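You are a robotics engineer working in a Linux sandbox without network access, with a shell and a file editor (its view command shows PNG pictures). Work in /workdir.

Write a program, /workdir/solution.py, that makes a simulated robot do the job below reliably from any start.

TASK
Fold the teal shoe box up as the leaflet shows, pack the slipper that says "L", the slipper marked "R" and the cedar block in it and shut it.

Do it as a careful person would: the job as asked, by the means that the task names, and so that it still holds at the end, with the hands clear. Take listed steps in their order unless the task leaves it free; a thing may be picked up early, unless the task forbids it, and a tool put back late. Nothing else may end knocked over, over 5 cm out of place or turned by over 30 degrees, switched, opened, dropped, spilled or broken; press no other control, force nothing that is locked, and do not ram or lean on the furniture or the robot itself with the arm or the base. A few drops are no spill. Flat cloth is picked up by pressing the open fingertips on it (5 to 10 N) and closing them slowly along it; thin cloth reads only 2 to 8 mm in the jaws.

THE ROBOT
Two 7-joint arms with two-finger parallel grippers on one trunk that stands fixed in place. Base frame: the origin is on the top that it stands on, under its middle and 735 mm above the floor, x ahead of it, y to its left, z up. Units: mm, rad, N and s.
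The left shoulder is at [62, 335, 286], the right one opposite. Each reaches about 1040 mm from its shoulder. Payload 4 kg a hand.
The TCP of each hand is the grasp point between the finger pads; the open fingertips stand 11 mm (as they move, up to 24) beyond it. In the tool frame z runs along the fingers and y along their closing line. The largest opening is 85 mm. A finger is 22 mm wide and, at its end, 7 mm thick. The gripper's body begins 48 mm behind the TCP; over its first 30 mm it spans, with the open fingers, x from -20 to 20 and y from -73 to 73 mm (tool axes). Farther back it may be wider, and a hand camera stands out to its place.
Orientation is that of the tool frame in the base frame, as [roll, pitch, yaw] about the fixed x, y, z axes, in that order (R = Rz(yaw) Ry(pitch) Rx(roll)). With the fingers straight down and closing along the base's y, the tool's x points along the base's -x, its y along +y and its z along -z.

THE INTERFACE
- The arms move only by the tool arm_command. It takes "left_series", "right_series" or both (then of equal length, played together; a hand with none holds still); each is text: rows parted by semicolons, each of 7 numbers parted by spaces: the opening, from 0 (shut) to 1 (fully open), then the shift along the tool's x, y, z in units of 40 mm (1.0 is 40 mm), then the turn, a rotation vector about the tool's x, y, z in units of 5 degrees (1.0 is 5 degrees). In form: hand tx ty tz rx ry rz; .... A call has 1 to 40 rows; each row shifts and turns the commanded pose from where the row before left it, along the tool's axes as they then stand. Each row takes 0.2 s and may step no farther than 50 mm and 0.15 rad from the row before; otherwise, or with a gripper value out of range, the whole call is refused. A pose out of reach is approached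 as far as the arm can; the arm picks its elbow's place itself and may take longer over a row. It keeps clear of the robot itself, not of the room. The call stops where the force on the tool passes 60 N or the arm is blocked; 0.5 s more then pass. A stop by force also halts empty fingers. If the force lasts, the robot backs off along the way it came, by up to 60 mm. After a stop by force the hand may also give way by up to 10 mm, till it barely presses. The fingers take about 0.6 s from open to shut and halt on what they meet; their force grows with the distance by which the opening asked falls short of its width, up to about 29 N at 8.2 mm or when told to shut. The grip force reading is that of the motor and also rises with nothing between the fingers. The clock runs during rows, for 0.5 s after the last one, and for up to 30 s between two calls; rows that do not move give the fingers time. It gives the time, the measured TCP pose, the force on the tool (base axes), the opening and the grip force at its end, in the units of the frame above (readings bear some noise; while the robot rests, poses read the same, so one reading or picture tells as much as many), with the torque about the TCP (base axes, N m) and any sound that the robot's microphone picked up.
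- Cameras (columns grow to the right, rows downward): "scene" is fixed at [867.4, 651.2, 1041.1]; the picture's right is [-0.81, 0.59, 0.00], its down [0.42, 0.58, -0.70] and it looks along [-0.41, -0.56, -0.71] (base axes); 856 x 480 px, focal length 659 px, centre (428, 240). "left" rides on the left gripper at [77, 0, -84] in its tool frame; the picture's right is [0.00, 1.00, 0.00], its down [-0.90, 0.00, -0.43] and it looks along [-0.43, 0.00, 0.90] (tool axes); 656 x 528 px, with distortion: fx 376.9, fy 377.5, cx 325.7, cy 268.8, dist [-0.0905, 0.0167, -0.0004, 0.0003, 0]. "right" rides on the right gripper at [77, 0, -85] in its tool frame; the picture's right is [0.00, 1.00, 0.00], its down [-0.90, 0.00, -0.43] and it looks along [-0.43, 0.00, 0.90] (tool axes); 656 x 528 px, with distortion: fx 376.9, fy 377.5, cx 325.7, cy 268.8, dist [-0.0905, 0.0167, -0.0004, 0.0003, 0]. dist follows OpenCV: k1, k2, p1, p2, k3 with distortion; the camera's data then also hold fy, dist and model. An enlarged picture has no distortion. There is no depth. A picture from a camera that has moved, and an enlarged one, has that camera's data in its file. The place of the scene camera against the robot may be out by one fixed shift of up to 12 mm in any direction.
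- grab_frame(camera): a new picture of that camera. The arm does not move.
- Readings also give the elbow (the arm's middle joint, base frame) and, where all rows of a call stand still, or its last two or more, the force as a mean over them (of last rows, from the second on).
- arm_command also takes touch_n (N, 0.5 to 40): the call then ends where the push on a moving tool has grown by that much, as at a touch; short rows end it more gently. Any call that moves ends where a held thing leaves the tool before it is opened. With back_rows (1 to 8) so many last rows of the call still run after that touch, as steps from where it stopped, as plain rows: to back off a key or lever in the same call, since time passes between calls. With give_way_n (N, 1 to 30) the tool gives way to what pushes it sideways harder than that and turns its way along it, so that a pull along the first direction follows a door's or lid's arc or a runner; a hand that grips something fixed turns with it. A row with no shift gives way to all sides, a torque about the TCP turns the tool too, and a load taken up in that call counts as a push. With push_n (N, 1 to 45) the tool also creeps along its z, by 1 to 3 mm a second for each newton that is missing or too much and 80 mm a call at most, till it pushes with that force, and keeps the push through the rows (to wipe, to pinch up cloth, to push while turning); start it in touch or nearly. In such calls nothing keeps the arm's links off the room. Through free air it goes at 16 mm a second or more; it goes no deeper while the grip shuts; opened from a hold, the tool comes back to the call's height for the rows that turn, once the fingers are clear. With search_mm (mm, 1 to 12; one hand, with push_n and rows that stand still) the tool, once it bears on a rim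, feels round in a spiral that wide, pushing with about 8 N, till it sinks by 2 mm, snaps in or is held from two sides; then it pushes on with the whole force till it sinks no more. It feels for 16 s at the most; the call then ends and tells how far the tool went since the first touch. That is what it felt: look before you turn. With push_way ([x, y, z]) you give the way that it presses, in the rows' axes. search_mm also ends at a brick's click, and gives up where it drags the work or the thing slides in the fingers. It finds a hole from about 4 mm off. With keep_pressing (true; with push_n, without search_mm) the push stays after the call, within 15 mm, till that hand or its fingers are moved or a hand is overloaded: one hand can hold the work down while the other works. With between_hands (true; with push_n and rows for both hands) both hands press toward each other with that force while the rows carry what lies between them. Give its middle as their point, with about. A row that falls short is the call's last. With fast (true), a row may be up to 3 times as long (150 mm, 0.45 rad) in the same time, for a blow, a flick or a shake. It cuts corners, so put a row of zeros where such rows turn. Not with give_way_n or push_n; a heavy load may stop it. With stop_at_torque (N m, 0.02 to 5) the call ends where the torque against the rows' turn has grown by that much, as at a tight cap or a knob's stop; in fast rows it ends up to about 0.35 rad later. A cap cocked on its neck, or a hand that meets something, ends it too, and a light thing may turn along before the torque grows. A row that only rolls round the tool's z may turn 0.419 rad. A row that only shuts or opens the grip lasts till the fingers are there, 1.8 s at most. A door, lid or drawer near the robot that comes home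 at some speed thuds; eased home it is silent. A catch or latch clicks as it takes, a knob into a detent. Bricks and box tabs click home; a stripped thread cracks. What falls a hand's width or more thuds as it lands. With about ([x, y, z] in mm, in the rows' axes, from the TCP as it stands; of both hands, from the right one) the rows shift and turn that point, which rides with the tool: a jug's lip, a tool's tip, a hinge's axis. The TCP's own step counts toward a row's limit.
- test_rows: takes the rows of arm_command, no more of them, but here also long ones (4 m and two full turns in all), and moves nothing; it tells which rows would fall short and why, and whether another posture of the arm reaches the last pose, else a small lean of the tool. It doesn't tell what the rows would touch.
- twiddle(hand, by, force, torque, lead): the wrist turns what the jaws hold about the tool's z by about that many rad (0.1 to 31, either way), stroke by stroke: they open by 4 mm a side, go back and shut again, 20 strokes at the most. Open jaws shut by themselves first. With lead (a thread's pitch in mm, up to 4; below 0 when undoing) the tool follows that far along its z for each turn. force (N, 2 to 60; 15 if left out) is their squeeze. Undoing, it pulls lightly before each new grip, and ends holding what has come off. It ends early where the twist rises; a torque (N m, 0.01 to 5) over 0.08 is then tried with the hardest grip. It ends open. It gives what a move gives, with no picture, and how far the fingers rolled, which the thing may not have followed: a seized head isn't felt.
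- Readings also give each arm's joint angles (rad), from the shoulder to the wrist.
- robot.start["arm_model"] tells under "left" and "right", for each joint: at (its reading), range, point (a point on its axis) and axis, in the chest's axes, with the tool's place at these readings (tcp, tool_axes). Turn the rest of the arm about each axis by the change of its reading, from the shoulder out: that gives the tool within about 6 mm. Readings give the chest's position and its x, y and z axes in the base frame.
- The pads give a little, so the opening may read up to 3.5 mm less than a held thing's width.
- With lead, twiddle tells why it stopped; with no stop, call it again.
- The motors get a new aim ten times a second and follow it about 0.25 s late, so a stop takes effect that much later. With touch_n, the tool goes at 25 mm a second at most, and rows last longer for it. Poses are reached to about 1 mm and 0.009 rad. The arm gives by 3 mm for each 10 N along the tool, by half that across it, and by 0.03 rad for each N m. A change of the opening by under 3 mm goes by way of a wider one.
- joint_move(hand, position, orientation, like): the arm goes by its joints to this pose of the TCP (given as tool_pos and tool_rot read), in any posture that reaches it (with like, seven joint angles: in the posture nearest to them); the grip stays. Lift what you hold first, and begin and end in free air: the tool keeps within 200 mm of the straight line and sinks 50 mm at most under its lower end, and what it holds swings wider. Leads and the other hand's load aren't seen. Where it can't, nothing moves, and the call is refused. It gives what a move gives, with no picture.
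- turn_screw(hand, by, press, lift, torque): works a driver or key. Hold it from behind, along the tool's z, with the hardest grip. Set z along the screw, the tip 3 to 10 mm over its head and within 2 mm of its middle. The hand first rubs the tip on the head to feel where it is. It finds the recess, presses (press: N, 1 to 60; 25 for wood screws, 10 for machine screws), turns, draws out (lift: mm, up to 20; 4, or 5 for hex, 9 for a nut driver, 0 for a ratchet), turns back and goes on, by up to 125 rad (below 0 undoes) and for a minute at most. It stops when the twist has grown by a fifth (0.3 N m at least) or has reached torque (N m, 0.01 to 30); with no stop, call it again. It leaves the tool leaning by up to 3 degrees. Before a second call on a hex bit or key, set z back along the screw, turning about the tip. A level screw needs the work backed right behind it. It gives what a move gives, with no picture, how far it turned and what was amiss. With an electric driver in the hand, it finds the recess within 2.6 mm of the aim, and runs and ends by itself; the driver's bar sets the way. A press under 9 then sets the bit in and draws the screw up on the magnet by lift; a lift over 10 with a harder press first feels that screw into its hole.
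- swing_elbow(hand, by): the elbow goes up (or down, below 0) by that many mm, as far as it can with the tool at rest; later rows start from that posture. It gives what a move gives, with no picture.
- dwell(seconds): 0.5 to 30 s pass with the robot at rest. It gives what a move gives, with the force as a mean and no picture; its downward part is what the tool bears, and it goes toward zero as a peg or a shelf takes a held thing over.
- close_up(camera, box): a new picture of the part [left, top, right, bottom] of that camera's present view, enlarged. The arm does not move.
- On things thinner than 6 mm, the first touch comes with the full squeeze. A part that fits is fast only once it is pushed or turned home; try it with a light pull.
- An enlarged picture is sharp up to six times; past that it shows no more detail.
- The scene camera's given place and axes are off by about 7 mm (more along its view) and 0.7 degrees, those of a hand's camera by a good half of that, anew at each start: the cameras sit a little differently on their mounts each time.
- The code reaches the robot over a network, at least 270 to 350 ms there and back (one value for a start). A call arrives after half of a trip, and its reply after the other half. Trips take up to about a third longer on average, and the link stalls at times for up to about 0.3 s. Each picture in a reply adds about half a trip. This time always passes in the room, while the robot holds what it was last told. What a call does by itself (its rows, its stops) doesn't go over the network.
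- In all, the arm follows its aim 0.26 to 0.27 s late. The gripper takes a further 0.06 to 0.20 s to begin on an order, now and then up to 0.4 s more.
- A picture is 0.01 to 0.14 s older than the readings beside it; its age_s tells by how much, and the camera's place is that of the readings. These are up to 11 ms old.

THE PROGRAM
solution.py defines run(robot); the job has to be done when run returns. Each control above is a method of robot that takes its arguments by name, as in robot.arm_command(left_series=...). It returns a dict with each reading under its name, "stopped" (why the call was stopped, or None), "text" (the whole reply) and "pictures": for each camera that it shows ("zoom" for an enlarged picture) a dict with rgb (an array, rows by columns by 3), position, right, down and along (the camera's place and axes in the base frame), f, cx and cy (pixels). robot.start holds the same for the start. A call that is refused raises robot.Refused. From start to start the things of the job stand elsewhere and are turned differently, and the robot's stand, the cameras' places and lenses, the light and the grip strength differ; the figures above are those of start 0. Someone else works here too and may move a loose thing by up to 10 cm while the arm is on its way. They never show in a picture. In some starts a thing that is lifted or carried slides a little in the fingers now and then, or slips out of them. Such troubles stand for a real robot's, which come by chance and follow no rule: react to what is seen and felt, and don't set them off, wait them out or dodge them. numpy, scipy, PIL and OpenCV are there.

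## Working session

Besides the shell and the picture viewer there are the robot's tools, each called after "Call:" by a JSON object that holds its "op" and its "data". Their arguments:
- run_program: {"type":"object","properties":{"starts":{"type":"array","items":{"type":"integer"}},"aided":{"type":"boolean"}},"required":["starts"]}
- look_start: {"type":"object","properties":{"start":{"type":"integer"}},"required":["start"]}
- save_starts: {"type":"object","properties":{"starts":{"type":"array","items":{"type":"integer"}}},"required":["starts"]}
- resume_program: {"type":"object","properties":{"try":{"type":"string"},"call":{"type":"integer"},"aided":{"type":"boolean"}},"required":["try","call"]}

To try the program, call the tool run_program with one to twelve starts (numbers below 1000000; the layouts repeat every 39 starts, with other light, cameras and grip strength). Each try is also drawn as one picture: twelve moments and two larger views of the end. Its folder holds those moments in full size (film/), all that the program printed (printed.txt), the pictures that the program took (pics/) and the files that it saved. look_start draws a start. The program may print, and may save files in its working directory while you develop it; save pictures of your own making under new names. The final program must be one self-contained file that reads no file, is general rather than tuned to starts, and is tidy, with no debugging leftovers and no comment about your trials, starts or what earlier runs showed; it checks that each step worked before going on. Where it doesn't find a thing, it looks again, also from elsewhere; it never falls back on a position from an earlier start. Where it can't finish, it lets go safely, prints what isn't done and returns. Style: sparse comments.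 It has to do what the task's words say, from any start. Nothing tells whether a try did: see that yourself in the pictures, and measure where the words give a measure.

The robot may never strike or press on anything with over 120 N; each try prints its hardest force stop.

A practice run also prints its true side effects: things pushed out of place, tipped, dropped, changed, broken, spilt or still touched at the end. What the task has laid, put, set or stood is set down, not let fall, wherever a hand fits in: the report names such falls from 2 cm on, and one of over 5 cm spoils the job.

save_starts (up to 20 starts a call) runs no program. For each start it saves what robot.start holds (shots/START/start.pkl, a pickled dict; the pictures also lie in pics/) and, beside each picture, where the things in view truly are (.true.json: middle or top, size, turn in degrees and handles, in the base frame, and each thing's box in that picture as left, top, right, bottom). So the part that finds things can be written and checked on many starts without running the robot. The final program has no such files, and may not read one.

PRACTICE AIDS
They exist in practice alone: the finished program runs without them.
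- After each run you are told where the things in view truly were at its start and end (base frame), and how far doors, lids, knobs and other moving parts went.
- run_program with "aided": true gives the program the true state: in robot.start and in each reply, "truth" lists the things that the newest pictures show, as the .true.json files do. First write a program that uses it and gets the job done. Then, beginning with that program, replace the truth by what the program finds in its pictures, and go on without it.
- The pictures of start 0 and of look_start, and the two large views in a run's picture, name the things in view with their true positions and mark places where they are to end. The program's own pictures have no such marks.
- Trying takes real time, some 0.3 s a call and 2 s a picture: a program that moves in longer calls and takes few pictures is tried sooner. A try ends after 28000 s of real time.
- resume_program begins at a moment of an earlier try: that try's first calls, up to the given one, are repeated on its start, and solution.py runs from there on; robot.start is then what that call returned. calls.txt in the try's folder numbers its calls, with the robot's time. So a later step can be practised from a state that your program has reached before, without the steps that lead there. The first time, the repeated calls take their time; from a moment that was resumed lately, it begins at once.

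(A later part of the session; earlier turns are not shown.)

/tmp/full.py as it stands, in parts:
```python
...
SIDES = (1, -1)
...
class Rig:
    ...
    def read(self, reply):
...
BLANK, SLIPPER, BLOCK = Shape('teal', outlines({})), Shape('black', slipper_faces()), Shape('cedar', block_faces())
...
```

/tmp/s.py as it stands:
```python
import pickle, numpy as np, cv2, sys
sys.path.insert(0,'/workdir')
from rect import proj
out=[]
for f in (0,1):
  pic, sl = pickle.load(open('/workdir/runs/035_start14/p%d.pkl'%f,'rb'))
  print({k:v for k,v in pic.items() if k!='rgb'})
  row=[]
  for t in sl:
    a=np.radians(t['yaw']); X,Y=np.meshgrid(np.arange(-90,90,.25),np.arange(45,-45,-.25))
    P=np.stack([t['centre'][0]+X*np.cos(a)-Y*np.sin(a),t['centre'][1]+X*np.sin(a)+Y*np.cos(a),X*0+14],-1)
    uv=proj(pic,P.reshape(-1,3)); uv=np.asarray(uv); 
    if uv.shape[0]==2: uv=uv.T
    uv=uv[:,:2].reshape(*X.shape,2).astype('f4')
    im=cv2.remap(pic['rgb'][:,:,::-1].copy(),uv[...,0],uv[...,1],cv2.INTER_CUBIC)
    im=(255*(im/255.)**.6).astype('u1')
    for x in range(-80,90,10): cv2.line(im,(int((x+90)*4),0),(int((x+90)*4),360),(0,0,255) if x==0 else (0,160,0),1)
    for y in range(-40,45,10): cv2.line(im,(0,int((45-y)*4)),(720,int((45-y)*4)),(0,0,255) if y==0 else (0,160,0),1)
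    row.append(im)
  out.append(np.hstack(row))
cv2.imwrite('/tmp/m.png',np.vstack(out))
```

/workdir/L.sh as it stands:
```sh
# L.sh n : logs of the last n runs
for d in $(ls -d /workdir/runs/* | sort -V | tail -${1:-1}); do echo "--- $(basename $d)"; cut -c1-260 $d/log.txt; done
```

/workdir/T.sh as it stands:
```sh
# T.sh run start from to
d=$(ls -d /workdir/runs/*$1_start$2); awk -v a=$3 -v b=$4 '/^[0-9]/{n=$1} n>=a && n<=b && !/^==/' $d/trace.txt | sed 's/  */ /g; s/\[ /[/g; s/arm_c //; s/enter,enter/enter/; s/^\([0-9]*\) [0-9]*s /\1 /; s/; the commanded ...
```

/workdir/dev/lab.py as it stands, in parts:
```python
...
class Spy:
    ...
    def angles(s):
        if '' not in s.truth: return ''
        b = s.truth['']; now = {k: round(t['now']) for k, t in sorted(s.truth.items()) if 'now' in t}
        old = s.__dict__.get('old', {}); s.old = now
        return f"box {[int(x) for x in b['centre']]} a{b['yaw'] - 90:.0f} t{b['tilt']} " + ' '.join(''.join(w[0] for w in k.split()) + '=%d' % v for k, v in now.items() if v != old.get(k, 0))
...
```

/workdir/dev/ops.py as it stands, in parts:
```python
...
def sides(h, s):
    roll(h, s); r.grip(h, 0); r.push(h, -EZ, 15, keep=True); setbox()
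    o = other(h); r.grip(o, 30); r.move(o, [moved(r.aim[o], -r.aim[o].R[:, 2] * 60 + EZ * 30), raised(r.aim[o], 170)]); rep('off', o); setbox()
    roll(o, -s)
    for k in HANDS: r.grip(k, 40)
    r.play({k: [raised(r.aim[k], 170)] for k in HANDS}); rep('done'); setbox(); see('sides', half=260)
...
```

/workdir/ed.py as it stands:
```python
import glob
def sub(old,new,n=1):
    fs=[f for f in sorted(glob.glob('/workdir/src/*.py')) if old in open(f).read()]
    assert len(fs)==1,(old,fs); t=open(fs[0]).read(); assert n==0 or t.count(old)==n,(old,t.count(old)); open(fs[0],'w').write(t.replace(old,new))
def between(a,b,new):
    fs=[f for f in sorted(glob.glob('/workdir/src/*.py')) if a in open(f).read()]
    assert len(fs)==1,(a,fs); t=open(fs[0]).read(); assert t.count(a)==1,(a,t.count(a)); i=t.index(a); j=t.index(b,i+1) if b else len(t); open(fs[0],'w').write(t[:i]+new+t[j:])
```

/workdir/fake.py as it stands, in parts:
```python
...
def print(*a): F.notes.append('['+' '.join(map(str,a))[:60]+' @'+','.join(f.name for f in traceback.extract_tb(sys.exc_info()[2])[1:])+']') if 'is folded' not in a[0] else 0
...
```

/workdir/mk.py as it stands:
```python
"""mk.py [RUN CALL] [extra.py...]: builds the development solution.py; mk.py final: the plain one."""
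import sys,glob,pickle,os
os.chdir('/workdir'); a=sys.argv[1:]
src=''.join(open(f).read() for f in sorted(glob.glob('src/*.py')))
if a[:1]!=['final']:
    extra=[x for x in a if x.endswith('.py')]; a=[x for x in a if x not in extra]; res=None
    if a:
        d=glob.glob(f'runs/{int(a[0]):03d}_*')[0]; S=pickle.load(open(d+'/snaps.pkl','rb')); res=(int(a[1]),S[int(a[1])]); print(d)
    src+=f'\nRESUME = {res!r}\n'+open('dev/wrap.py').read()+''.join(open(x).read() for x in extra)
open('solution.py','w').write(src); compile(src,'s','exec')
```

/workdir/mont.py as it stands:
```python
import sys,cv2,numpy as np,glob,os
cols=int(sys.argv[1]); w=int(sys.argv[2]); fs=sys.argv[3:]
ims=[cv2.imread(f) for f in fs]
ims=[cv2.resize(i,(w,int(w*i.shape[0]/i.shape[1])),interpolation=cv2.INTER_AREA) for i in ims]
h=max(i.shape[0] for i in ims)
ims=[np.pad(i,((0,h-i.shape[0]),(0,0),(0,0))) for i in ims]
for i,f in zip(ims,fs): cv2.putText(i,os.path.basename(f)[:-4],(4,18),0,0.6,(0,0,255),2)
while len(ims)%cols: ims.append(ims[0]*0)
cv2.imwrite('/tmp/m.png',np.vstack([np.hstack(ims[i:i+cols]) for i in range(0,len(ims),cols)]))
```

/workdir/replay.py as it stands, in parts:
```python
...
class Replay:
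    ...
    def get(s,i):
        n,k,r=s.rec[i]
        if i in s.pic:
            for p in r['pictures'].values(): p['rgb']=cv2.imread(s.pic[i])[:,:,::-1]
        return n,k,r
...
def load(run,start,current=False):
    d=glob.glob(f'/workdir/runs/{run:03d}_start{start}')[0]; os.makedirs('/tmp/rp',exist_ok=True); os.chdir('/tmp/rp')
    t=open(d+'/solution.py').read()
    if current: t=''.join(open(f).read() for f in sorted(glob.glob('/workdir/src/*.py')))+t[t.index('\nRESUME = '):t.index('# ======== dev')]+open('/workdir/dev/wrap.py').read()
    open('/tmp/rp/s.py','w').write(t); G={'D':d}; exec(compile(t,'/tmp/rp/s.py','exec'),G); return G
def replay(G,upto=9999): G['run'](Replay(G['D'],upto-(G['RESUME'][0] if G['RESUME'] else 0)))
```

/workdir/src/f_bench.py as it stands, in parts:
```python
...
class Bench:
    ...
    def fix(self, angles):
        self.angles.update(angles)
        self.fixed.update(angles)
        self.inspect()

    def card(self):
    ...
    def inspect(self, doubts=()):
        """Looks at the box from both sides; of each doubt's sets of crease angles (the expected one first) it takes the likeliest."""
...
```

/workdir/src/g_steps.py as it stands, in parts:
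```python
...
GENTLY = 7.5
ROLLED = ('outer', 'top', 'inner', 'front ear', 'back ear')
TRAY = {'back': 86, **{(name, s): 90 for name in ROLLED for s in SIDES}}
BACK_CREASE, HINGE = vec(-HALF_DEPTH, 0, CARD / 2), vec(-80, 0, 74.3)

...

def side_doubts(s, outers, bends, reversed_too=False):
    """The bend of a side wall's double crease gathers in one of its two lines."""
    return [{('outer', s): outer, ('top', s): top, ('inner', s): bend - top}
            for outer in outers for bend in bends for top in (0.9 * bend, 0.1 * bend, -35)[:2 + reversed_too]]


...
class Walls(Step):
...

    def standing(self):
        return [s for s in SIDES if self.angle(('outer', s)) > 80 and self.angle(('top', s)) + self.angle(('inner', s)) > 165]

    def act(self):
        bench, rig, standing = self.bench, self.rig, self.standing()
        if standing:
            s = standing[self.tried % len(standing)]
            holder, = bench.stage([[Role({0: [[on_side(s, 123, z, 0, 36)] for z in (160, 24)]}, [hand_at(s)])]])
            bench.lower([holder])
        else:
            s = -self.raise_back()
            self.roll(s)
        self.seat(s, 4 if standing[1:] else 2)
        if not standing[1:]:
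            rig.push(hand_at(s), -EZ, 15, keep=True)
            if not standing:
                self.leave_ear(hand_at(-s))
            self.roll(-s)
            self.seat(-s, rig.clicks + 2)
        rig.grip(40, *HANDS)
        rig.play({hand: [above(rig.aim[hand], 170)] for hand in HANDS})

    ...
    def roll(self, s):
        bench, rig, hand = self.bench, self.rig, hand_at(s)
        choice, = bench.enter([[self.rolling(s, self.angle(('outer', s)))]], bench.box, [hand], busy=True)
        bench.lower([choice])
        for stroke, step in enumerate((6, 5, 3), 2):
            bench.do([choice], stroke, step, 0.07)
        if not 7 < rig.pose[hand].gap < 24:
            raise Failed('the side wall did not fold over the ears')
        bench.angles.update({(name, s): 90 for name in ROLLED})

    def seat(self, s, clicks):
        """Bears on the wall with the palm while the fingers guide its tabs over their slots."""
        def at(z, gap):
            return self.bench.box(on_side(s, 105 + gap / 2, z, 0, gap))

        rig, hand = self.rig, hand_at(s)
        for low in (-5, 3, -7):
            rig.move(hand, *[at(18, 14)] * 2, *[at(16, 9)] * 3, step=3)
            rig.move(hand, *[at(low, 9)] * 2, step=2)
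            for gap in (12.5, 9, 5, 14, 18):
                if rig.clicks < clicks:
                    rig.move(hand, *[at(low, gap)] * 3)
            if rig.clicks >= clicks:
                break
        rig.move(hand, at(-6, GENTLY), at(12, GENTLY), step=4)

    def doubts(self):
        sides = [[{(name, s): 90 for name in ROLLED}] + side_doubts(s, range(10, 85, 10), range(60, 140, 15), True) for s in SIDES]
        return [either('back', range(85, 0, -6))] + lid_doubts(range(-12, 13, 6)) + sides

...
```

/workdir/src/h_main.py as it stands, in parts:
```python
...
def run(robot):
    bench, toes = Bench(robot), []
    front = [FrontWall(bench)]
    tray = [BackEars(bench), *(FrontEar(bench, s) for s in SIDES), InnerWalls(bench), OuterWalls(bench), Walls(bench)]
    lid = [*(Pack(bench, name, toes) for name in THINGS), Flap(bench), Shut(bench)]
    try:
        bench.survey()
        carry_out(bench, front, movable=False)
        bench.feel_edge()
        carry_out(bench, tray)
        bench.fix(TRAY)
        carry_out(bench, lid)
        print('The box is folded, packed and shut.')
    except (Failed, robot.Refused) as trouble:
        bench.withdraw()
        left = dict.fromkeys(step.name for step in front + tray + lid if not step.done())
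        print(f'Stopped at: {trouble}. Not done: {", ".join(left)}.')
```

```bash
cd /workdir && cat > /tmp/e.py <<'EOF'
exec(open('/workdir/ed.py').read())
sub("""            s = standing[self.tried % len(standing)]
""", """            sides = [s for s in standing if s in self.loose()] or standing
            s = sides[self.tried % len(sides)]
""")
sub("""    def standing(self):""", """    def loose(self):
        return [s for s in SIDES if ('outer', s) not in self.bench.fixed]

    def standing(self):""")
sub("""            if rig.clicks >= clicks:
                break""", """            if rig.clicks >= clicks:
                self.bench.fix(rolled(s))
                break""")
sub("""        self.fixed.update(angles)
        self.inspect()
""", """        self.fixed.update(angles)
""")
between("ROLLED = (", "BACK_CREASE, HINGE", "")
sub("bench.angles.update({(name, s): 90 for name in ROLLED})", "bench.angles.update(rolled(s))")
sub("""[[{(name, s): 90 for name in ROLLED}] + side_doubts(s, range(10, 85, 10), range(60, 140, 15), True) for s in SIDES]""",
    """[[rolled(s)] + side_doubts(s, range(10, 85, 10), range(60, 140, 15), True) for s in self.loose()]""")
sub("def side_doubts(", """def rolled(*sides):
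    return {(name, s): 90 for name in ('outer', 'top', 'inner', 'front ear', 'back ear') for s in sides}


def side_doubts(""")
sub("        bench.fix(TRAY)\n", "        bench.fix({'back': 86, **rolled(*SIDES)})\n        bench.inspect()\n")
EOF
python3 /tmp/e.py; python3 mk.py
```

```text
(no output)
```

Call:
{"op": "run_program", "data": {"starts": [17,18,7], "aided": true}}

```text
start 17: the program ran to its end; ended at 805 s after 356 calls; force stops 0; side effects: none; picture: runs/048_start17/film.png
truly, at the start (base frame, mm): teal shoe box middle [198.0, 70.0, 2.0], turned 101.0 degrees; slipper middle [126.0, 545.0, 25.0], turned 67.0 degrees; teal shoe box inside top [194.0, 69.0, 3.0], turned 101.0 degrees; slipper middle [211.0, 507.0, 25.0], turned 64.0 degrees; cedar block middle [223.0, 649.0, 17.0], turned -20.0 degrees; teal shoe box left front ear middle [332.0, -45.0, 2.0], turned to -0.0 degrees (shut 90.0, open 0.0); teal shoe box front wall middle [306.0, 91.0, 2.0], turned to 0.0 degrees (shut 90.0, open 0.0); teal shoe box left outer wall middle [226.0, -72.0, 2.0], turned to 0.0 degrees (shut 90.0, open 0.0); teal shoe box left wall top middle [234.0, -111.0, 2.0], turned to 0.0 degrees (shut 90.0, open 0.0); teal shoe box left inner wall middle [241.0, -150.0, 2.0], turned to 0.0 degrees (shut 90.0, open 0.0); teal shoe box right front ear middle [278.0, 227.0, 2.0], turned to -0.0 degrees (shut 90.0, open 0.0); white work board middle [187.0, 567.0, 4.0], turned -24.0 degrees; teal shoe box left back ear middle [118.0, -87.0, 2.0], turned to 0.0 degrees (shut 90.0, open 0.0); teal shoe box right outer wall middle [170.0, 212.0, 2.0], turned to 0.0 degrees (shut 90.0, open 0.0); teal shoe box back wall middle [89.0,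 48.0, 2.0], turned to -0.0 degrees (shut 90.0, open 0.0); teal shoe box right wall top middle [162.0, 251.0, 2.0], turned to 0.0 degrees (shut 90.0, open 0.0)
truly, at the end (base frame, mm): teal shoe box left wall top middle [296.0, -107.0, 74.0], turned to 94.7 degrees (shut 90.0, open 0.0); teal shoe box right wall top middle [295.0, 104.0, 74.0], turned to 94.7 degrees (shut 90.0, open 0.0); teal shoe box left lid wing middle [295.0, -99.0, 44.0], turned to 89.1 degrees (shut 90.0, open 0.0); teal shoe box right lid wing middle [294.0, 96.0, 44.0], turned to 89.1 degrees (shut 90.0, open 0.0); teal shoe box left outer wall middle [296.0, -110.0, 38.0], turned to 89.7 degrees (shut 90.0, open 0.0); teal shoe box right outer wall middle [295.0, 107.0, 38.0], turned to 89.7 degrees (shut 90.0, open 0.0); teal shoe box left inner wall middle [296.0, -103.0, 38.0], turned to 84.8 degrees (shut 90.0, open 0.0); teal shoe box right inner wall middle [295.0, 100.0, 38.0], turned to 84.8 degrees (shut 90.0, open 0.0); teal shoe box lid middle [294.0, -1.0, 72.0], turned to 91.8 degrees (shut 90.0, open 0.0); teal shoe box front wall middle [369.0, -1.0, 38.0], turned to 89.9 degrees (shut 90.0, open 0.0); teal shoe box tuck flap middle [366.0, -1.0, 37.0], turned to 87.8 degrees (shut 90.0, open 0.0); teal shoe box back wall middle [221.0, -2.0, 38.0], turned to 90.0 degrees (shut 90.0, open 0.0)
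truly, parts that move: teal shoe box left front ear turns from 90 (shut) to 0 (open) degrees: -0 at the start, -78.8 to 167 on the way, 89.6 at the end; teal shoe box front wall turns from 90 (shut) to 0 (open) degrees: 0 at the start, 0 to 162.5 on the way, 89.9 at the end; teal shoe box left outer wall turns from 90 (shut) to 0 (open) degrees: 0 at the start, 0 to 90.3 on the way, 89.7 at the end; teal shoe box left wall top turns from 90 (shut) to 0 (open) degrees: 0 at the start, 0 to 155.7 on the way, 94.7 at the end; teal shoe box left inner wall turns from 90 (shut) to 0 (open) degrees: 0 at the start, 0 to 108.5 on the way, 84.8 at the end; teal shoe box right front ear turns from 90 (shut) to 0 (open) degrees: -0 at the start, -78.8 to 167.4 on the way, 89.6 at the end; teal shoe box left back ear turns from 90 (shut) to 0 (open) degrees: 0 at the start, 0 to 170.8 on the way, 89.6 at the end; teal shoe box right outer wall turns from 90 (shut) to 0 (open) degrees: 0 at the start, 0 to 90.3 on the way, 89.7 at the end
The box is folded, packed and shut.

start 18: the program ran to its end; ended at 1021 s after 418 calls; force stops 0; side effects: none; picture: runs/048_start18/film.png
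truly, at the start (base frame, mm): teal shoe box middle [227.0, -268.0, 2.0], turned 101.0 degrees; slipper middle [346.0, 289.0, 25.0], turned -107.0 degrees; teal shoe box inside top [224.0, -269.0, 3.0], turned 101.0 degrees; slipper middle [257.0, 318.0, 25.0], turned -110.0 degrees; cedar block middle [260.0, 176.0, 17.0], turned 166.0 degrees; teal shoe box front wall middle [336.0, -247.0, 2.0], turned to 0.0 degrees (shut 90.0, open 0.0); teal shoe box right front ear middle [308.0, -111.0, 2.0], turned to -0.0 degrees (shut 90.0, open 0.0); teal shoe box left front ear middle [361.0, -383.0, 2.0], turned to -0.0 degrees (shut 90.0, open 0.0); white work board middle [288.0, 261.0, 4.0], turned 162.0 degrees; teal shoe box right outer wall middle [199.0, -126.0, 2.0], turned to 0.0 degrees (shut 90.0, open 0.0); teal shoe box right wall top middle [192.0, -87.0, 2.0], turned to 0.0 degrees (shut 90.0, open 0.0); teal shoe box right inner wall middle [184.0, -48.0, 2.0], turned to 0.0 degrees (shut 90.0, open 0.0); teal shoe box left outer wall middle [256.0, -410.0, 2.0], turned to 0.0 degrees (shut 90.0, open 0.0); teal shoe box left wall top middle [263.0, -449.0, 2.0], turned to 0.0 degrees (shut 90.0, open 0.0)
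truly, at the end (base frame, mm): slipper middle [418.0, 147.0, 17.0], turned 88.0 degrees; teal shoe box right wall top middle [322.0, 59.0, 74.0], turned to 94.7 degrees (shut 90.0, open 0.0); teal shoe box left wall top middle [342.0, -150.0, 74.0], turned to 94.7 degrees (shut 90.0, open 0.0); teal shoe box right lid wing middle [320.0, 52.0, 44.0], turned to 88.4 degrees (shut 90.0, open 0.0); teal shoe box left lid wing middle [338.0, -143.0, 44.0], turned to 89.1 degrees (shut 90.0, open 0.0); teal shoe box right front ear middle [362.0, 63.0, 37.0], turned to 89.6 degrees (shut 90.0, open 0.0); teal shoe box right outer wall middle [322.0, 63.0, 38.0], turned to 89.7 degrees (shut 90.0, open 0.0); teal shoe box left front ear middle [382.0, -146.0, 37.0], turned to 89.6 degrees (shut 90.0, open 0.0); teal shoe box left outer wall middle [342.0, -153.0, 38.0], turned to 89.6 degrees (shut 90.0, open 0.0); teal shoe box right inner wall middle [322.0, 56.0, 38.0], turned to 85.4 degrees (shut 90.0, open 0.0); teal shoe box left inner wall middle [341.0, -146.0, 38.0], turned to 84.7 degrees (shut 90.0, open 0.0); teal shoe box lid middle [328.0, -46.0, 72.0], turned to 93.5 degrees (shut 90.0, open 0.0); teal shoe box front wall middle [406.0, -38.0, 38.0], turned to 89.7 degrees (shut 90.0, open 0.0); teal shoe box tuck flap middle [401.0, -39.0, 37.0], turned to 85.9 degrees (shut 90.0, open 0.0); teal shoe box back wall middle [257.0, -52.0, 38.0], turned to 88.3 degrees (shut 90.0, open 0.0); white work board middle [288.0, 262.0, 4.0], turned 162.0 degrees
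truly, parts that move: teal shoe box front wall turns from 90 (shut) to 0 (open) degrees: 0 at the start, 0 to 161.8 on the way, 89.7 at the end; teal shoe box right front ear turns from 90 (shut) to 0 (open) degrees: -0 at the start, -78.7 to 167.2 on the way, 89.6 at the end; teal shoe box left front ear turns from 90 (shut) to 0 (open) degrees: -0 at the start, -78.7 to 167.6 on the way, 89.6 at the end; teal shoe box right outer wall turns from 90 (shut) to 0 (open) degrees: 0 at the start, 0 to 90.4 on the way, 89.7 at the end; teal shoe box right wall top turns from 90 (shut) to 0 (open) degrees: 0 at the start, 0 to 156 on the way, 94.7 at the end; teal shoe box right inner wall turns from 90 (shut) to 0 (open) degrees: 0 at the start, 0 to 108.6 on the way, 85.4 at the end; teal shoe box left outer wall turns from 90 (shut) to 0 (open) degrees: 0 at the start, 0 to 90.3 on the way, 89.6 at the end; teal shoe box left wall top turns from 90 (shut) to 0 (open) degrees: 0 at the start, 0 to 155.8 on the way, 94.7 at the end
back and side walls: the side wall did not fold over the ears
back and side walls: the side wall did not fold over the ears
slipper R: it slipped out of the fingers
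The box is folded, packed and shut.

start 7: the program ran to its end; ended at 510 s after 215 calls; force stops 0; side effects: none; picture: runs/048_start7/film.png
truly, at the start (base frame, mm): teal shoe box middle [371.0, -261.0, 2.0], turned 97.0 degrees; slipper middle [265.0, 204.0, 25.0], turned 31.0 degrees; teal shoe box inside top [367.0, -261.0, 3.0], turned 97.0 degrees; slipper middle [312.0, 123.0, 25.0], turned 28.0 degrees; cedar block middle [405.0, 231.0, 17.0], turned -56.0 degrees; teal shoe box front wall middle [481.0, -247.0, 2.0], turned to 0.0 degrees (shut 90.0, open 0.0); teal shoe box right front ear middle [463.0, -110.0, 2.0], turned to -0.0 degrees (shut 90.0, open 0.0); white work board middle [327.0, 186.0, 4.0], turned -60.0 degrees; teal shoe box left front ear middle [496.0, -385.0, 2.0], turned to -0.0 degrees (shut 90.0, open 0.0); teal shoe box right outer wall middle [353.0, -117.0, 2.0], turned to 0.0 degrees (shut 90.0, open 0.0); teal shoe box left outer wall middle [389.0, -405.0, 2.0], turned to 0.0 degrees (shut 90.0, open 0.0); teal shoe box right wall top middle [349.0, -77.0, 2.0], turned to 0.0 degrees (shut 90.0, open 0.0); teal shoe box left wall top middle [394.0, -444.0, 2.0], turned to 0.0 degrees (shut 90.0, open 0.0); teal shoe box back wall middle [261.0, -274.0, 2.0], turned to -0.0 degrees (shut 90.0, open 0.0); teal shoe box right inner wall middle [344.0, -38.0, 2.0], turned to 0.0 degrees (shut 90.0, open 0.0); teal shoe box left inner wall middle [398.0, -483.0, 2.0], turned to 0.0 degrees (shut 90.0, open 0.0)
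truly, at the end (base frame, mm): teal shoe box middle [381.0, -140.0, 53.0], turned 98.0 degrees; slipper middle [265.0, 204.0, 25.0], turned 31.0 degrees; slipper middle [312.0, 123.0, 25.0], turned 28.0 degrees; cedar block middle [405.0, 231.0, 17.0], turned -56.0 degrees; teal shoe box right front ear middle [370.0, -33.0, 108.0], turned to 86.8 degrees (shut 90.0, open 0.0); teal shoe box front wall middle [409.0, -136.0, 132.0], turned to 88.8 degrees (shut 90.0, open 0.0); teal shoe box left front ear middle [399.0, -244.0, 107.0], turned to 88.0 degrees (shut 90.0, open 0.0); teal shoe box right inner wall middle [326.0, 40.0, 85.0], turned to 3.8 degrees (shut 90.0, open 0.0); teal shoe box left inner wall middle [341.0, -271.0, 112.0], turned to 30.8 degrees (shut 90.0, open 0.0); teal shoe box right outer wall middle [361.0, 4.0, 54.0], turned to 0.4 degrees (shut 90.0, open 0.0); teal shoe box right wall top middle [353.0, 40.0, 57.0], turned to 80.7 degrees (shut 90.0, open 0.0); teal shoe box left wall top middle [362.0, -299.0, 95.0], turned to 64.9 degrees (shut 90.0, open 0.0); teal shoe box left outer wall middle [380.0, -274.0, 73.0], turned to 48.6 degrees (shut 90.0, open 0.0); teal shoe box right back ear middle [279.0, -46.0, 36.0], turned to 87.8 degrees (shut 90.0, open 0.0); teal shoe box left back ear middle [308.0, -259.0, 35.0], turned to 84.1 degrees (shut 90.0, open 0.0); white work board middle [327.0, 186.0, 4.0], turned -60.0 degrees
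truly, parts that move: teal shoe box front wall turns from 90 (shut) to 0 (open) degrees: 0 at the start, 0 to 162.2 on the way, 88.8 at the end; teal shoe box right front ear turns from 90 (shut) to 0 (open) degrees: -0 at the start, -78.8 to 167.4 on the way, 86.8 at the end; teal shoe box left front ear turns from 90 (shut) to 0 (open) degrees: -0 at the start, -78.8 to 167.8 on the way, 88 at the end; teal shoe box right outer wall turns from 90 (shut) to 0 (open) degrees: 0 at the start, 0 to 8.2 on the way, 0.4 at the end; teal shoe box left outer wall turns from 90 (shut) to 0 (open) degrees: 0 at the start, 0 to 90.4 on the way, 48.6 at the end; teal shoe box right wall top turns from 90 (shut) to 0 (open) degrees: 0 at the start, 0 to 156.3 on the way, 80.7 at the end; teal shoe box left wall top turns from 90 (shut) to 0 (open) degrees: 0 at the start, 0 to 155.9 on the way, 64.9 at the end; teal shoe box back wall turns from 90 (shut) to 0 (open) degrees: -0 at the start, -0.5 to 91.8 on the way, 44.3 at the end
back and side walls: the side wall did not fold over the ears
back and side walls: the side wall did not fold over the ears
back and side walls: the side wall did not fold over the ears
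Stopped at: the box does not look as it should. Not done: inner side walls, back and side walls, slipper L, slipper R, cedar block, tuck flap, shutting the lid.
```

```bash
cd /workdir; cat > S.sh <<'EOF'
sh /workdir/L.sh $1 | grep -v "FRONT EARS $\|BACK EARS $\|calibrated\|SLIPPER . $\|CEDAR BLOCK $\|INNER SIDE WALLS $\|OUTER SIDE WALLS $\|FRONT WALL $\|TUCK FLAP $\|held thing left" | sed 's/   look//; s/; the commanded.*//' | cut -c1-190
EOF
sh S.sh 3
```

```text
--- 048_start7
#14 things L(266,203,29.2) e(-0,1,2) R(313,123,30.6) e(-1,1,-3) k(406,231,-56.1) e(-0,-1,0)
#14 survey (373,-261,7.2) err(1.6,0.0,0.2)
#39 s0.99 (372,-264,6.4) err(1.8,-0.9,0.4) front=90/89 fe+=-41/-39 fe-=-40/-39
#43 edge 433
#57 s0.99 (374,-264,6.8) err(1.9,-0.6,-0.2) be+=89/88 be-=88/88
#70 s0.98 (374,-265,7.1) err(1.2,-0.7,0.1) fe+=87/87
#83 s0.99 (375,-265,7.4) err(1.7,-0.5,0.4) fe-=87/88
#97 s0.95 (373,-267,7.6) err(2.0,-0.5,0.6) t+=80/82 i+=8/5 t-=80/82 i-=8/5
#109 s0.91 (374,-267,7.4) err(2.0,-0.5,0.4) o+=10/0 o-=10/0
#109 SHIFT to (385,-135,5.0)
#121 s0.93 (387,-136,5.4) err(1.5,-0.2,0.4) o+=5/0
#121 293s BACK AND SIDE WALLS 
#148 PRINT back and side walls: the side wall did not fold over the ears @act:1372,roll:1411
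#156 s0.83 (392,-135,6.0) err(1.4,-0.2,-0.0) back=35/37 o+=10/0 t+=7/81 i+=79/4
#156 374s BACK AND SIDE WALLS 1
#169 PRINT back and side walls: the side wall did not fold over the ears @act:1372,roll:1411
#177 s0.80 (394,-135,5.7) err(1.6,-0.1,-0.3) flap=9/0
#177 428s BACK AND SIDE WALLS 2
#190 PRINT back and side walls: the side wall did not fold over the ears @act:1372,roll:1411
#215 PRINT Stopped at: the box does not look as it should. Not done: inner side walls, back and side walls, slipper L, slipper R, cedar block, tuck flap, shutting the lid. @carry_out:1721,re
#215 end 510s cpu 17
--- 048_start17
#16 things L(126,545,64.9) e(-0,0,2) R(213,507,64.1) e(-1,2,-0) k(224,651,-20.1) e(-0,-2,0)
#16 survey (198,70,11.3) err(-0.4,0.2,0.3)
#40 s0.95 (196,70,11.9) err(-0.1,0.3,-0.1) front=90/89 fe+=-42/-41 fe-=-41/-41
#70 edge 348
#70 SHIFT to (295,105,-5.0)
#85 s0.97 (295,106,-4.8) err(-1.1,-0.5,0.2)
#98 s0.97 (296,106,-4.4) err(-0.4,0.2,-0.4) be+=88/88 be-=88/88
#111 s0.98 (295,107,-4.5) err(-0.6,0.0,0.5) fe+=87/87
#124 s0.98 (294,107,-4.4) err(-0.7,-0.5,-0.4) fe-=87/86
#138 s0.96 (293,107,-4.5) err(-1.0,-0.7,0.5) t+=80/81 i+=9/7 t-=81/80 i-=9/8
#150 s0.92 (293,106,-4.0) err(-0.8,0.0,-0.0) o+=0/2 o-=16/8 t-=10/76 i-=74/7
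#150 336s OUTER SIDE WALLS 1
#162 s0.98 (294,106,-4.1) err(-1.2,-0.3,-0.1) o+=1/6 t+=78/77 o-=6/8 t-=80/80 i-=8/6
#162 362s OUTER SIDE WALLS 2
#175 s0.99 (294,104,-4.3) err(-0.7,0.2,-0.3) o+=12/11 t+=72/73 o-=8/13 t-=73/72
#175 SHIFT to (345,90,-10.0)
#186 s0.99 (345,90,-9.9) err(-0.9,-0.8,0.1)
#186 413s BACK AND SIDE WALLS 
#217 >> act,seat heard: click, click
#240 s0.87 (333,90,-9.5) err(-4.4,-0.5,-0.5) back=87/85 fe+=90/90 be+=90/90 o+=90/90 t+=90/94 i+=90/85 fe-=90/90 be-=90/90 o-=90/90 t-=90/95 i-=90/85
#243 s0.92 (335,90,-9.3) err(-2.0,-0.1,-0.3) flap=4/0
#243 SHIFT to (295,0,0.0)
#254 s0.95 (294,1,0.0) err(-1.8,-0.4,0.0) front=86/90
#267 s0.95 (294,0,-0.0) err(-1.7,-0.5,-0.0)
#281 s0.92 (294,0,-0.1) err(-1.9,-0.6,-0.1)
#296 s0.92 (298,0,1.0) err(-2.4,-0.7,-0.0)
#313 s0.93 (297,-0,0.9) err(-1.9,-1.1,-0.1) flap=33/33
#313 707s SHUTTING THE LID 
#315 >> act,stage,enter,enter,travel the right upper arm leant on something, up to 69 N | stopped in row 8 (right hand): the arm was blocked (upper arm on something outside)
#316 >> act,stage,enter,enter,arrive,jump the right upper arm leant on something, up to 39 N
#356 s0.83 (297,-2,0.0) err(1.7,-0.6,0.0) back=86/90 lid=93/92 flap=88/88 w+=90/89 w-=90/89
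#356 PRINT The box is folded, packed and shut. 
#356 end 804s cpu 23
--- 048_start18
#14 things L(346,288,-108.7) e(-1,-0,2) R(257,318,-108.6) e(0,-0,-1) k(257,174,-13.4) e(3,3,179)
#14 survey (227,-268,11.1) err(-0.1,-0.2,0.1)
#40 s0.99 (222,-268,12.9) err(-0.9,-0.2,-0.1) front=88/87 fe+=-39/-39 fe-=-40/-39
#45 edge 433
#45 SHIFT to (345,-180,-5.0)
#58 s0.97 (343,-180,-4.7) err(-0.7,-0.5,0.3)
#71 s0.99 (344,-181,-4.3) err(-0.4,-0.4,-0.3) be+=89/88 be-=88/88
#86 s0.99 (343,-181,-4.3) err(-0.5,-0.2,-0.3) fe+=87/87
#99 s0.99 (341,-181,-4.2) err(-0.3,-0.1,-0.2) front=89/89 fe-=87/87
#113 s0.96 (340,-181,-3.6) err(-0.6,-0.7,0.4) front=87/86 t+=80/82 i+=9/5 t-=80/82 i-=8/6
#125 s0.93 (341,-183,-3.6) err(-0.4,-1.1,0.4) o+=13/0 o-=2/4 i-=8/4
#125 316s OUTER SIDE WALLS 1
#137 s0.93 (340,-183,-3.5) err(-0.7,-1.3,-0.5) t-=79/79 i-=7/6
#137 344s OUTER SIDE WALLS 2
#149 s0.93 (341,-184,-3.6) err(-1.0,-1.6,-0.6) o+=8/0 o-=12/13 t-=72/73
#149 SHIFT to (375,-105,10.0)
#160 s0.97 (375,-104,10.0) err(-1.2,-0.7,0.0) front=89/89
#160 394s BACK AND SIDE WALLS 
#188 >> act,seat heard: click, click
#201 PRINT back and side walls: the side wall did not fold over the ears @act:1378,roll:1411
#209 s0.96 (384,-104,9.4) err(-0.1,-0.5,-0.6) back=84/86 t+=8/82 i+=79/5 fe-=90/90 be-=90/90 o-=90/90 t-=90/95 i-=90/86
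#209 518s BACK AND SIDE WALLS 1
#223 PRINT back and side walls: the side wall did not fold over the ears @act:1378,roll:1411
#233 s0.97 (393,-105,7.3) err(-0.4,0.3,0.3) be+=87/86 o+=49/51 t+=121/77 i+=13/32
#233 575s BACK AND SIDE WALLS 2
#249 >> act,seat heard: click, click
#257 s0.99 (392,-105,7.4) err(-1.0,0.5,0.4) front=86/87 fe+=90/90 be+=90/90 o+=90/90 t+=90/95 i+=90/85
#260 s0.99 (392,-105,7.4) err(-1.3,0.2,0.4)
#260 SHIFT to (345,-60,5.0)
#271 s0.97 (343,-61,5.2) err(-1.6,-0.3,0.2) front=86/90 flap=4/0
#285 s0.97 (344,-62,5.1) err(-1.5,-0.4,0.1)
#285 SHIFT to (335,-75,-15.0)
#296 s0.96 (332,-77,-14.8) err(-1.1,-0.7,0.2)
#304 PRINT slipper R: it slipped out of the fingers @act:1494
#313 s0.97 (332,-77,-14.6) err(-1.1,-0.7,0.4)
#316 things R(257,322,-109.4) e(-1,1,-1) k(256,174,-14.6) e(2,2,-179)
#316 770s SLIPPER R 1
#328 >> review,inspect,enter,enter,park,enter,travel stopped in row 3 (right hand): the arm was blocked (hand on the other arm)
#335 s0.95 (332,-77,-14.6) err(-1.4,-0.5,0.4)
#349 s0.95 (332,-77,-14.6) err(-1.3,-0.5,0.4)
#366 s0.95 (332,-80,-14.2) err(-1.3,-0.4,-0.2) flap=33/32
#366 SHIFT to (335,-45,5.0)
#377 s0.95 (334,-46,5.7) err(-1.4,0.4,0.7)
#377 922s SHUTTING THE LID 
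#418 s0.79 (332,-45,5.2) err(0.1,-0.4,0.2) back=86/88 lid=93/94 flap=88/86 w+=90/88 w-=90/89
#418 PRINT The box is folded, packed and shut. 
#418 end 1020s cpu 31
```

```bash
cd /workdir && sh T.sh 048 7 101 106 | cut -c1-150; sh T.sh 048 18 117 121 | cut -c1-150;  sh T.sh 048 18 297 333 | cut -c1-170; python3 mont.py 1 1300 runs/048_start18/v335_look.jpg runs/048_start7/v109_look.jpg
```

```text
101 act,lower l [-1.6 182.8 96.1] g60.2 F[0.7 -0.4 0.1] r [-0.1 -185.6 93.6] g60.4 F[-0.7 0.5 0.2] 
102 act,lower l [0.1 182.4 48.3] g60.2 F[-1.1 0.1 0.8] r [0.5 -184.9 49.2] g60.4 F[-0. 0.4 -0.4] {'touch_n': 8} 
103 act,pinch,grip l [-0.1 181. 43.2] g2.7 F[-0.1 -2.2 -0.3] r [0.1 -183.9 43.3] g2.7 F[0.1 2.2 -0.2] 
104 act,do l [0.6 178.1 61.5] g2.7 F[-0.9 0.7 -0.7] r [-0. -178.1 61.8] g2.9 F[0.8 -0.5 -0.7] 
105 act,grip l [1.1 178. 67. ] g60.3 F[0.7 0.5 0. ] r [-0.5 -177.4 67.5] g60.0 F[0.1 0.2 -0.6] 
106 act,do l [0.3 177.1 159.5] g60.3 F[0.7 -0.6 -0.1] r [-1.4 -176.5 160.2] g60.0 F[0. 0.1 -0.5] 
 enter [('left', (90, 12), 0.28), ('right', (-105, 12), 0.29)]
117 act,lower l [-0.2 184. 92.6] g60.4 F[0. -0.4 0.8] r [2.2 -181.4 90.9] g59.9 F[-0.1 0.4 0.2] 
118 act,lower l [-0.8 185.3 47.2] g60.4 F[0.3 0.4 -0.6] r [-1.2 -185.4 49.6] g59.9 F[0.1 -0.1 1. ] {'touch_n': 8} 
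119 act,pinch,grip l [-0.4 182.2 42.2] g2.6 F[0.1 -3.6 -0.9] r [-1.4 -183.8 44.4] g2.8 F[0.2 3.1 0. ] 
120 act,do l [-1.2 177. 62. ] g2.6 F[-0.1 1.2 -0.8] r [-1.3 -177.8 62.6] g2.8 F[-0.4 -1.2 -1.6] 
121 act,grip l [-0.9 176.3 68.2] g60.5 F[-0.3 -1. -0.8] r [-0.9 -177. 68.5] g60.0 F[0.5 0.1 0.8] 
297 act,enter,park,enter,travel l [-49.8 448.6 338.5] g85.3 F[-0.6 -0.9 0.6] 
298 act,enter,travel r [-152.2 237.9 333.9] g85.1 F[-0. 0.4 0.8] 
299 act,enter,travel r [-173.9 291. 171.6] g85.1 F[-0. 0.4 0.7] 
301 act,lower r [-176.7 316.6 65.4] g85.1 F[0. 0.7 0. ] 
302 act,lower r [-177.4 325.9 32.4] g85.1 F[-0.1 -0.5 -0.8] {'touch_n': 8} 
303 act,grip r [-174.4 329.1 34.9] g37.6 F[3.3 -9.1 21.2] 
304 act r [-177.5 331.3 63.2] g0.0 F[-0.6 1.1 2.9] ['stopped in row 3 (right hand): the held thing left the tool
305 withdraw,grip l [-49.5 448.3 338.5] g85.3 F[-0.1 -0.7 0.1] 
306 withdraw l [-49.5 448.3 338.5] g85.3 F[-0.6 0.4 0.5] 
307 withdraw r [-180.5 317.2 168.2] g0.0 F[0.3 0.9 0. ] 
 enter [('left', (65, 25), 0.29), ('right', (-65, 25), 0.28)]
308 review,inspect,enter,travel r [0.3 -81.4 370.8] g85.2 F[-0.1 -0.7 -0.2] 
309 review,inspect,enter,travel r [39. -169.1 374.6] g85.2 F[0.6 -0.4 -0.5] 
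310 review,inspect,enter,travel l [40.2 168.3 371.6] g85.3 F[-0.4 0.1 1.3] 
311 joint review,inspect,enter,arrive,jump r [39.1 -169.1 373.5] g85.2 F[0.4 -0.4 0. ] 
 refined (332,-77,-14.6) moved 0.4 share 0.97
 enter [('left', (0, 0), 0.3)]
315 review,find_things,roam,look,enter,travel l [-126.5 374.6 311.1] g85.3 F[-0.6 0.3 0.5] 
 enter [('right', (15, 0, 90), 0.18)]
 enter [('left', (400, 40, 0), 0.27)]
317 act,enter,park,enter,travel l [-44.1 450.8 342. ] g85.3 F[0.8 0.6 1.4] 
318 act,enter,travel r [-152.7 239.1 334.8] g85.2 F[0.6 -0.7 -0.2] 
319 act,enter,travel r [-180. 294.1 174.1] g85.2 F[-0.8 -0. 0.8] 
321 act,lower r [-178.7 322.7 61.7] g85.2 F[0.4 -0.3 -0.1] 
322 act,lower r [-174.9 328.9 28.8] g85.2 F[-0.4 0.1 0. ] {'touch_n': 8} 
323 act,grip r [-174.5 330.6 22.1] g59.3 F[0.1 -0.5 0.2] 
324 act r [20. 275.5 129.2] g59.3 F[0.9 0.9 0.6] 
325 act r [18.6 274.4 28.8] g59.3 F[0.2 -0.4 -0.4] {'touch_n': 3} 
326 act,grip r [18. 275. 31.6] g68.5 F[-0.4 -0.1 0.2] 
327 act r [-0.7 291.7 189.3] g68.5 F[1.2 -1.2 -0.3] 
 enter [('left', (65, 25), 0.29), ('right', (-65, 25), 0.29)]
 enter [('right', (400, 150, 0), 0.29)]
328 review,inspect,enter,park,enter,travel r [0.4 283.5 207.7] g68.5 F[0.1 -1.4 -1.8] ['stopped in row 3 (right hand): the arm was blocked (hand on the other arm)
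329 joint review,inspect,enter,park,enter,travel,jump r [167.5 -372. 339.8] g68.5 F[0.5 0.2 -0.3] 
330 review,inspect,enter,park,enter,travel r [168.4 -372.3 339.4] g68.5 F[-0. 0.1 0.2] 
331 review,inspect,enter,travel l [45.3 171.6 385.1] g85.4 F[0.6 -0. 0.3] 
332 review,inspect,enter,travel r [39.6 -169.6 373.4] g85.1 F[-0.5 0.3 -0.7] 
333 joint review,inspect,enter,arrive,jump l [38.5 168.8 373.3] g85.4 F[-0.8 0.1 0.5] 
 refined (332,-77,-14.6) moved 0.4 share 0.95
 enter [('right', (0, 0, 90), 0.29)]
 enter [('left', (400, 40, 0), 0.27)]
```

View /tmp/m.png

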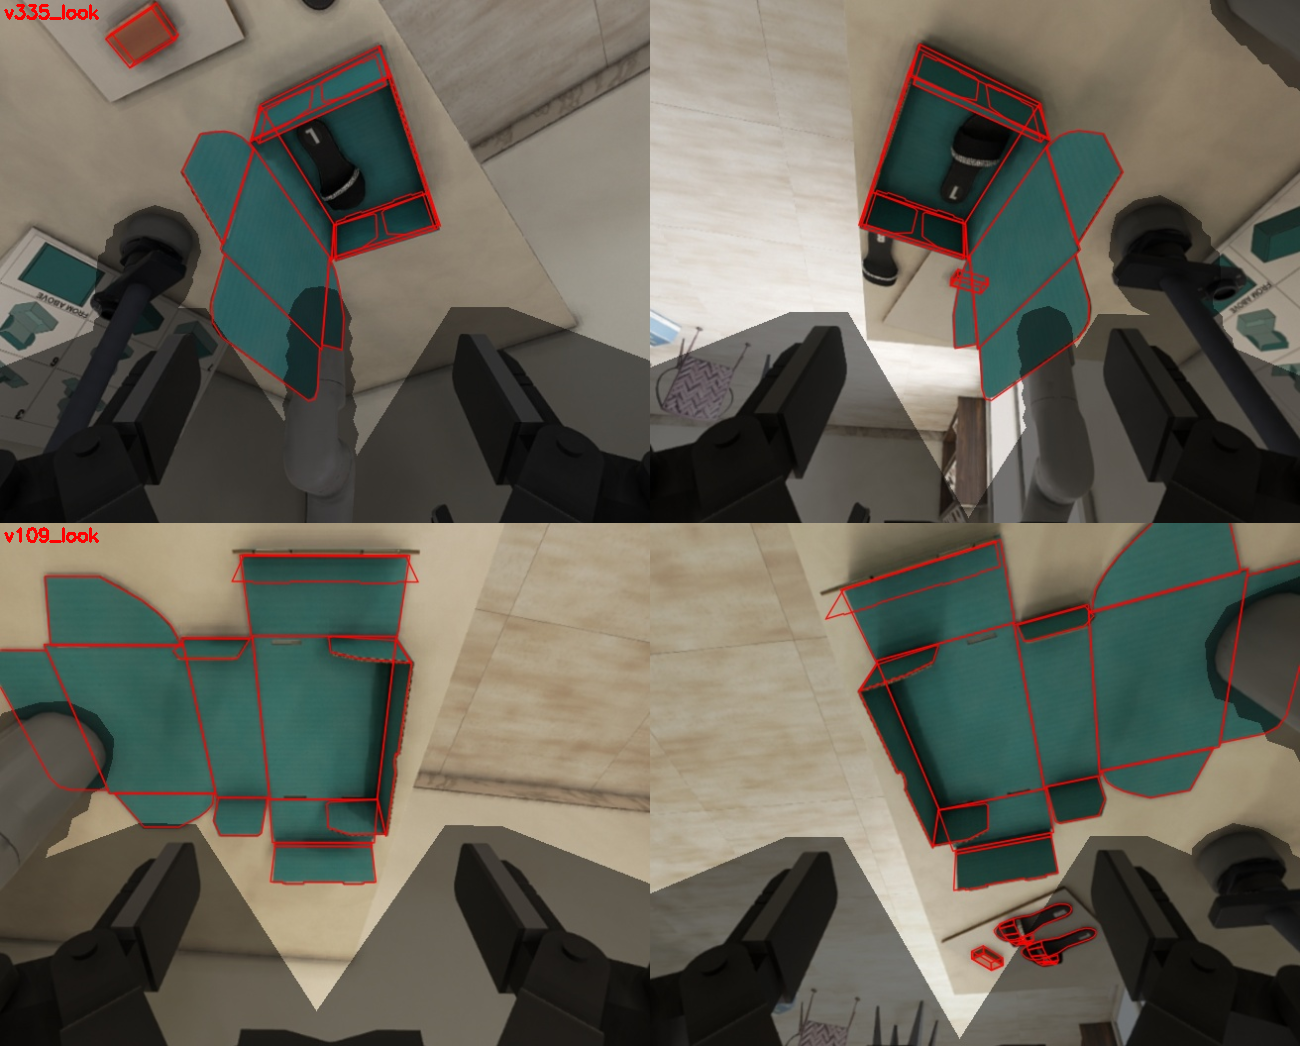

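```bash
cd /workdir && python3 - <<'EOF'
import pickle,numpy as np
np.set_printoptions(precision=2,suppress=True,linewidth=200)
r=pickle.load(open('/workdir/runs/048_start18/rec.pkl','rb'))
n,k,o=r[324]; R=np.array([x.split() for x in k['right_series'].split(';')],float); print(len(R)); print(R[::3]); print(o['text']); print(r[323][2]['right_joint angles'], r[323][2]['clock'])
print(r[0][2]['arm_model']['right']['range'])
r=pickle.load(open('/workdir/runs/048_start17/rec.pkl','rb'))
for i in (313,314,315,316,317):
    o=r[i][2]
    if 'right_elbow' in o: print(i,r[i][0],o['right_elbow'],o['right_tool_pos'],o['right_joint angles'],o['left_elbow'])
EOF
```

```text
37
[[ 0.   -0.18  0.01 -0.66  0.    0.   -0.  ]
 [ 0.   -0.18  0.01 -0.66  0.   -0.    0.  ]
 [ 0.   -0.02 -0.22  0.    0.37 -0.18  1.41]
 [ 0.   -0.09 -0.2   0.03  0.37 -0.18  1.41]
 [ 0.   -0.16 -0.15  0.05  0.37 -0.18  1.41]
 [ 0.   -0.2  -0.07  0.07  0.37 -0.18  1.41]
 [ 0.   -0.2   0.01  0.08  0.37 -0.18  1.41]
 [ 0.   -0.18  0.09  0.09  0.37 -0.18  1.41]
 [ 0.   -0.13  0.16  0.08  0.37 -0.18  1.41]
 [ 0.   -0.06  0.2   0.07  0.37 -0.18  1.41]
 [ 0.   -0.71 -0.05  0.18  0.    0.   -0.  ]
 [ 0.   -0.71 -0.05  0.18  0.    0.   -0.  ]
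 [ 0.   -0.05 -0.02  0.41  0.    0.    0.  ]]
clock: 798.0
left_tool_pos: [402.7, 369.7, 353.0]
left_tool_rot: [-3.136, 0.002, 0.004]
left_contact_force: [-0.6, 0.0, -0.2]
left_ft_torque: [0.01, 0.01, 0.04]
left_width: 85.3
left_grasp_force: 0.0
left_joint angles: [0.569, 0.08, 0.756, 1.646, -0.051, 1.438, 0.188]
left_elbow: [93.1, 315.2, 705.6]
right_tool_pos: [416.6, 189.7, 146.8]
right_tool_rot: [2.892, 0.279, 1.464]
right_contact_force: [1.1, 0.6, 0.6]
right_ft_torque: [0.0, -0.01, 0.02]
right_width: 59.3
right_grasp_force: 38.6
right_joint angles: [1.18, 1.054, 0.176, 0.705, 0.183, 1.55, 0.403]
right_elbow: [203.0, 7.4, 489.4]
right hand out of reach, approached as far as the arm can: row 27 (row 27: the arm would meet the other arm; short by 6.0 mm and 0.087 rad)
right joints allow a turn about the tool's z of: [3.84, -0.349]
chest position: [-0.1, 0.0, 285.6]
chest axes: [[1.0, 0.0, 0.0], [0.0, 1.0, 0.0], [0.0, 0.0, 1.0]]
[0.995, 0.97, -0.536, 1.401, 0.721, 0.693, 2.604] 791.7
[[-3.05433, 3.05433], [-2.19911, 2.19911], [-3.05433, 3.05433], [0.03491, 2.53073], [-3.05433, 3.05433], [-2.04204, 2.04204], [-3.05433, 3.05433]]
314 arm_command [86.6, -320.6, 705.0] [340.5, -173.4, 384.3] [0.449, 0.061, 0.365, 1.644, -0.429, 1.606, -1.171] [-43.1, 397.6, 687.9]
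315 arm_command [-40.7, -374.1, 693.2] [244.2, -223.2, 289.0] [0.379, -0.272, 0.251, 2.194, -0.279, 1.194, -1.464] [-40.9, 401.4, 688.7]
316 joint_move [-79.8, -300.3, 681.3] [211.9, -164.1, 247.6] [-0.26, -0.333, -0.583, 2.295, -0.445, 1.059, -1.627] [-40.9, 401.4, 688.7]
```

```bash
cd /workdir && python3 - <<'EOF'
import pickle,glob,re
for d in sorted(glob.glob('runs/04[4-9]_*/rec.pkl')):
    r=pickle.load(open(d,'rb'))
    for i,(n,k,o) in enumerate(r):
        if isinstance(o,dict):
            for l in o.get('text','').split('\n'):
                if re.match('(left|right) ',l) and 'joints allow' not in l: print(d[5:16],i,l[:170])
EOF
cat > /tmp/t.py <<'EOF'
exec(open('/workdir/replay.py').read())
G=load(47,17); replay(G,74); v=G['VIEWS'][-2]
for px in [(298*656/650,410*656/650),(60,372)]:
    d=v.axes@np.r_[(np.array(px)-v.centre)/v.focal,1]; print(v.origin-d*v.origin[2]/d[2])
EOF
python3 /tmp/t.py; ls runs/048_start17/film | head -20; python3 mont.py 2 800 runs/048_start17/film/$(ls runs/048_start17/film | sed -n 11p) shots/17/pics/000_scene.png
```

```text
048_start18 324 right hand out of reach, approached as far as the arm can: row 27 (row 27: the arm would meet the other arm; short by 6.0 mm and 0.087 rad)
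048_start18 328 right hand out of reach, approached as far as the arm can: row 2 (row 2: joint 6 at its end (1 is at the shoulder); short by 25.0 mm and 0.0 rad)
[ 353.  -432.1    0. ]
[ -66.2 -414.1    0. ]
00_0s.png
01_32s.png
02_77s.png
03_104s.png
04_131s.png
05_193s.png
06_244s.png
07_347s.png
08_431s.png
09_531s.png
10_729s.png
11_805s.png
```

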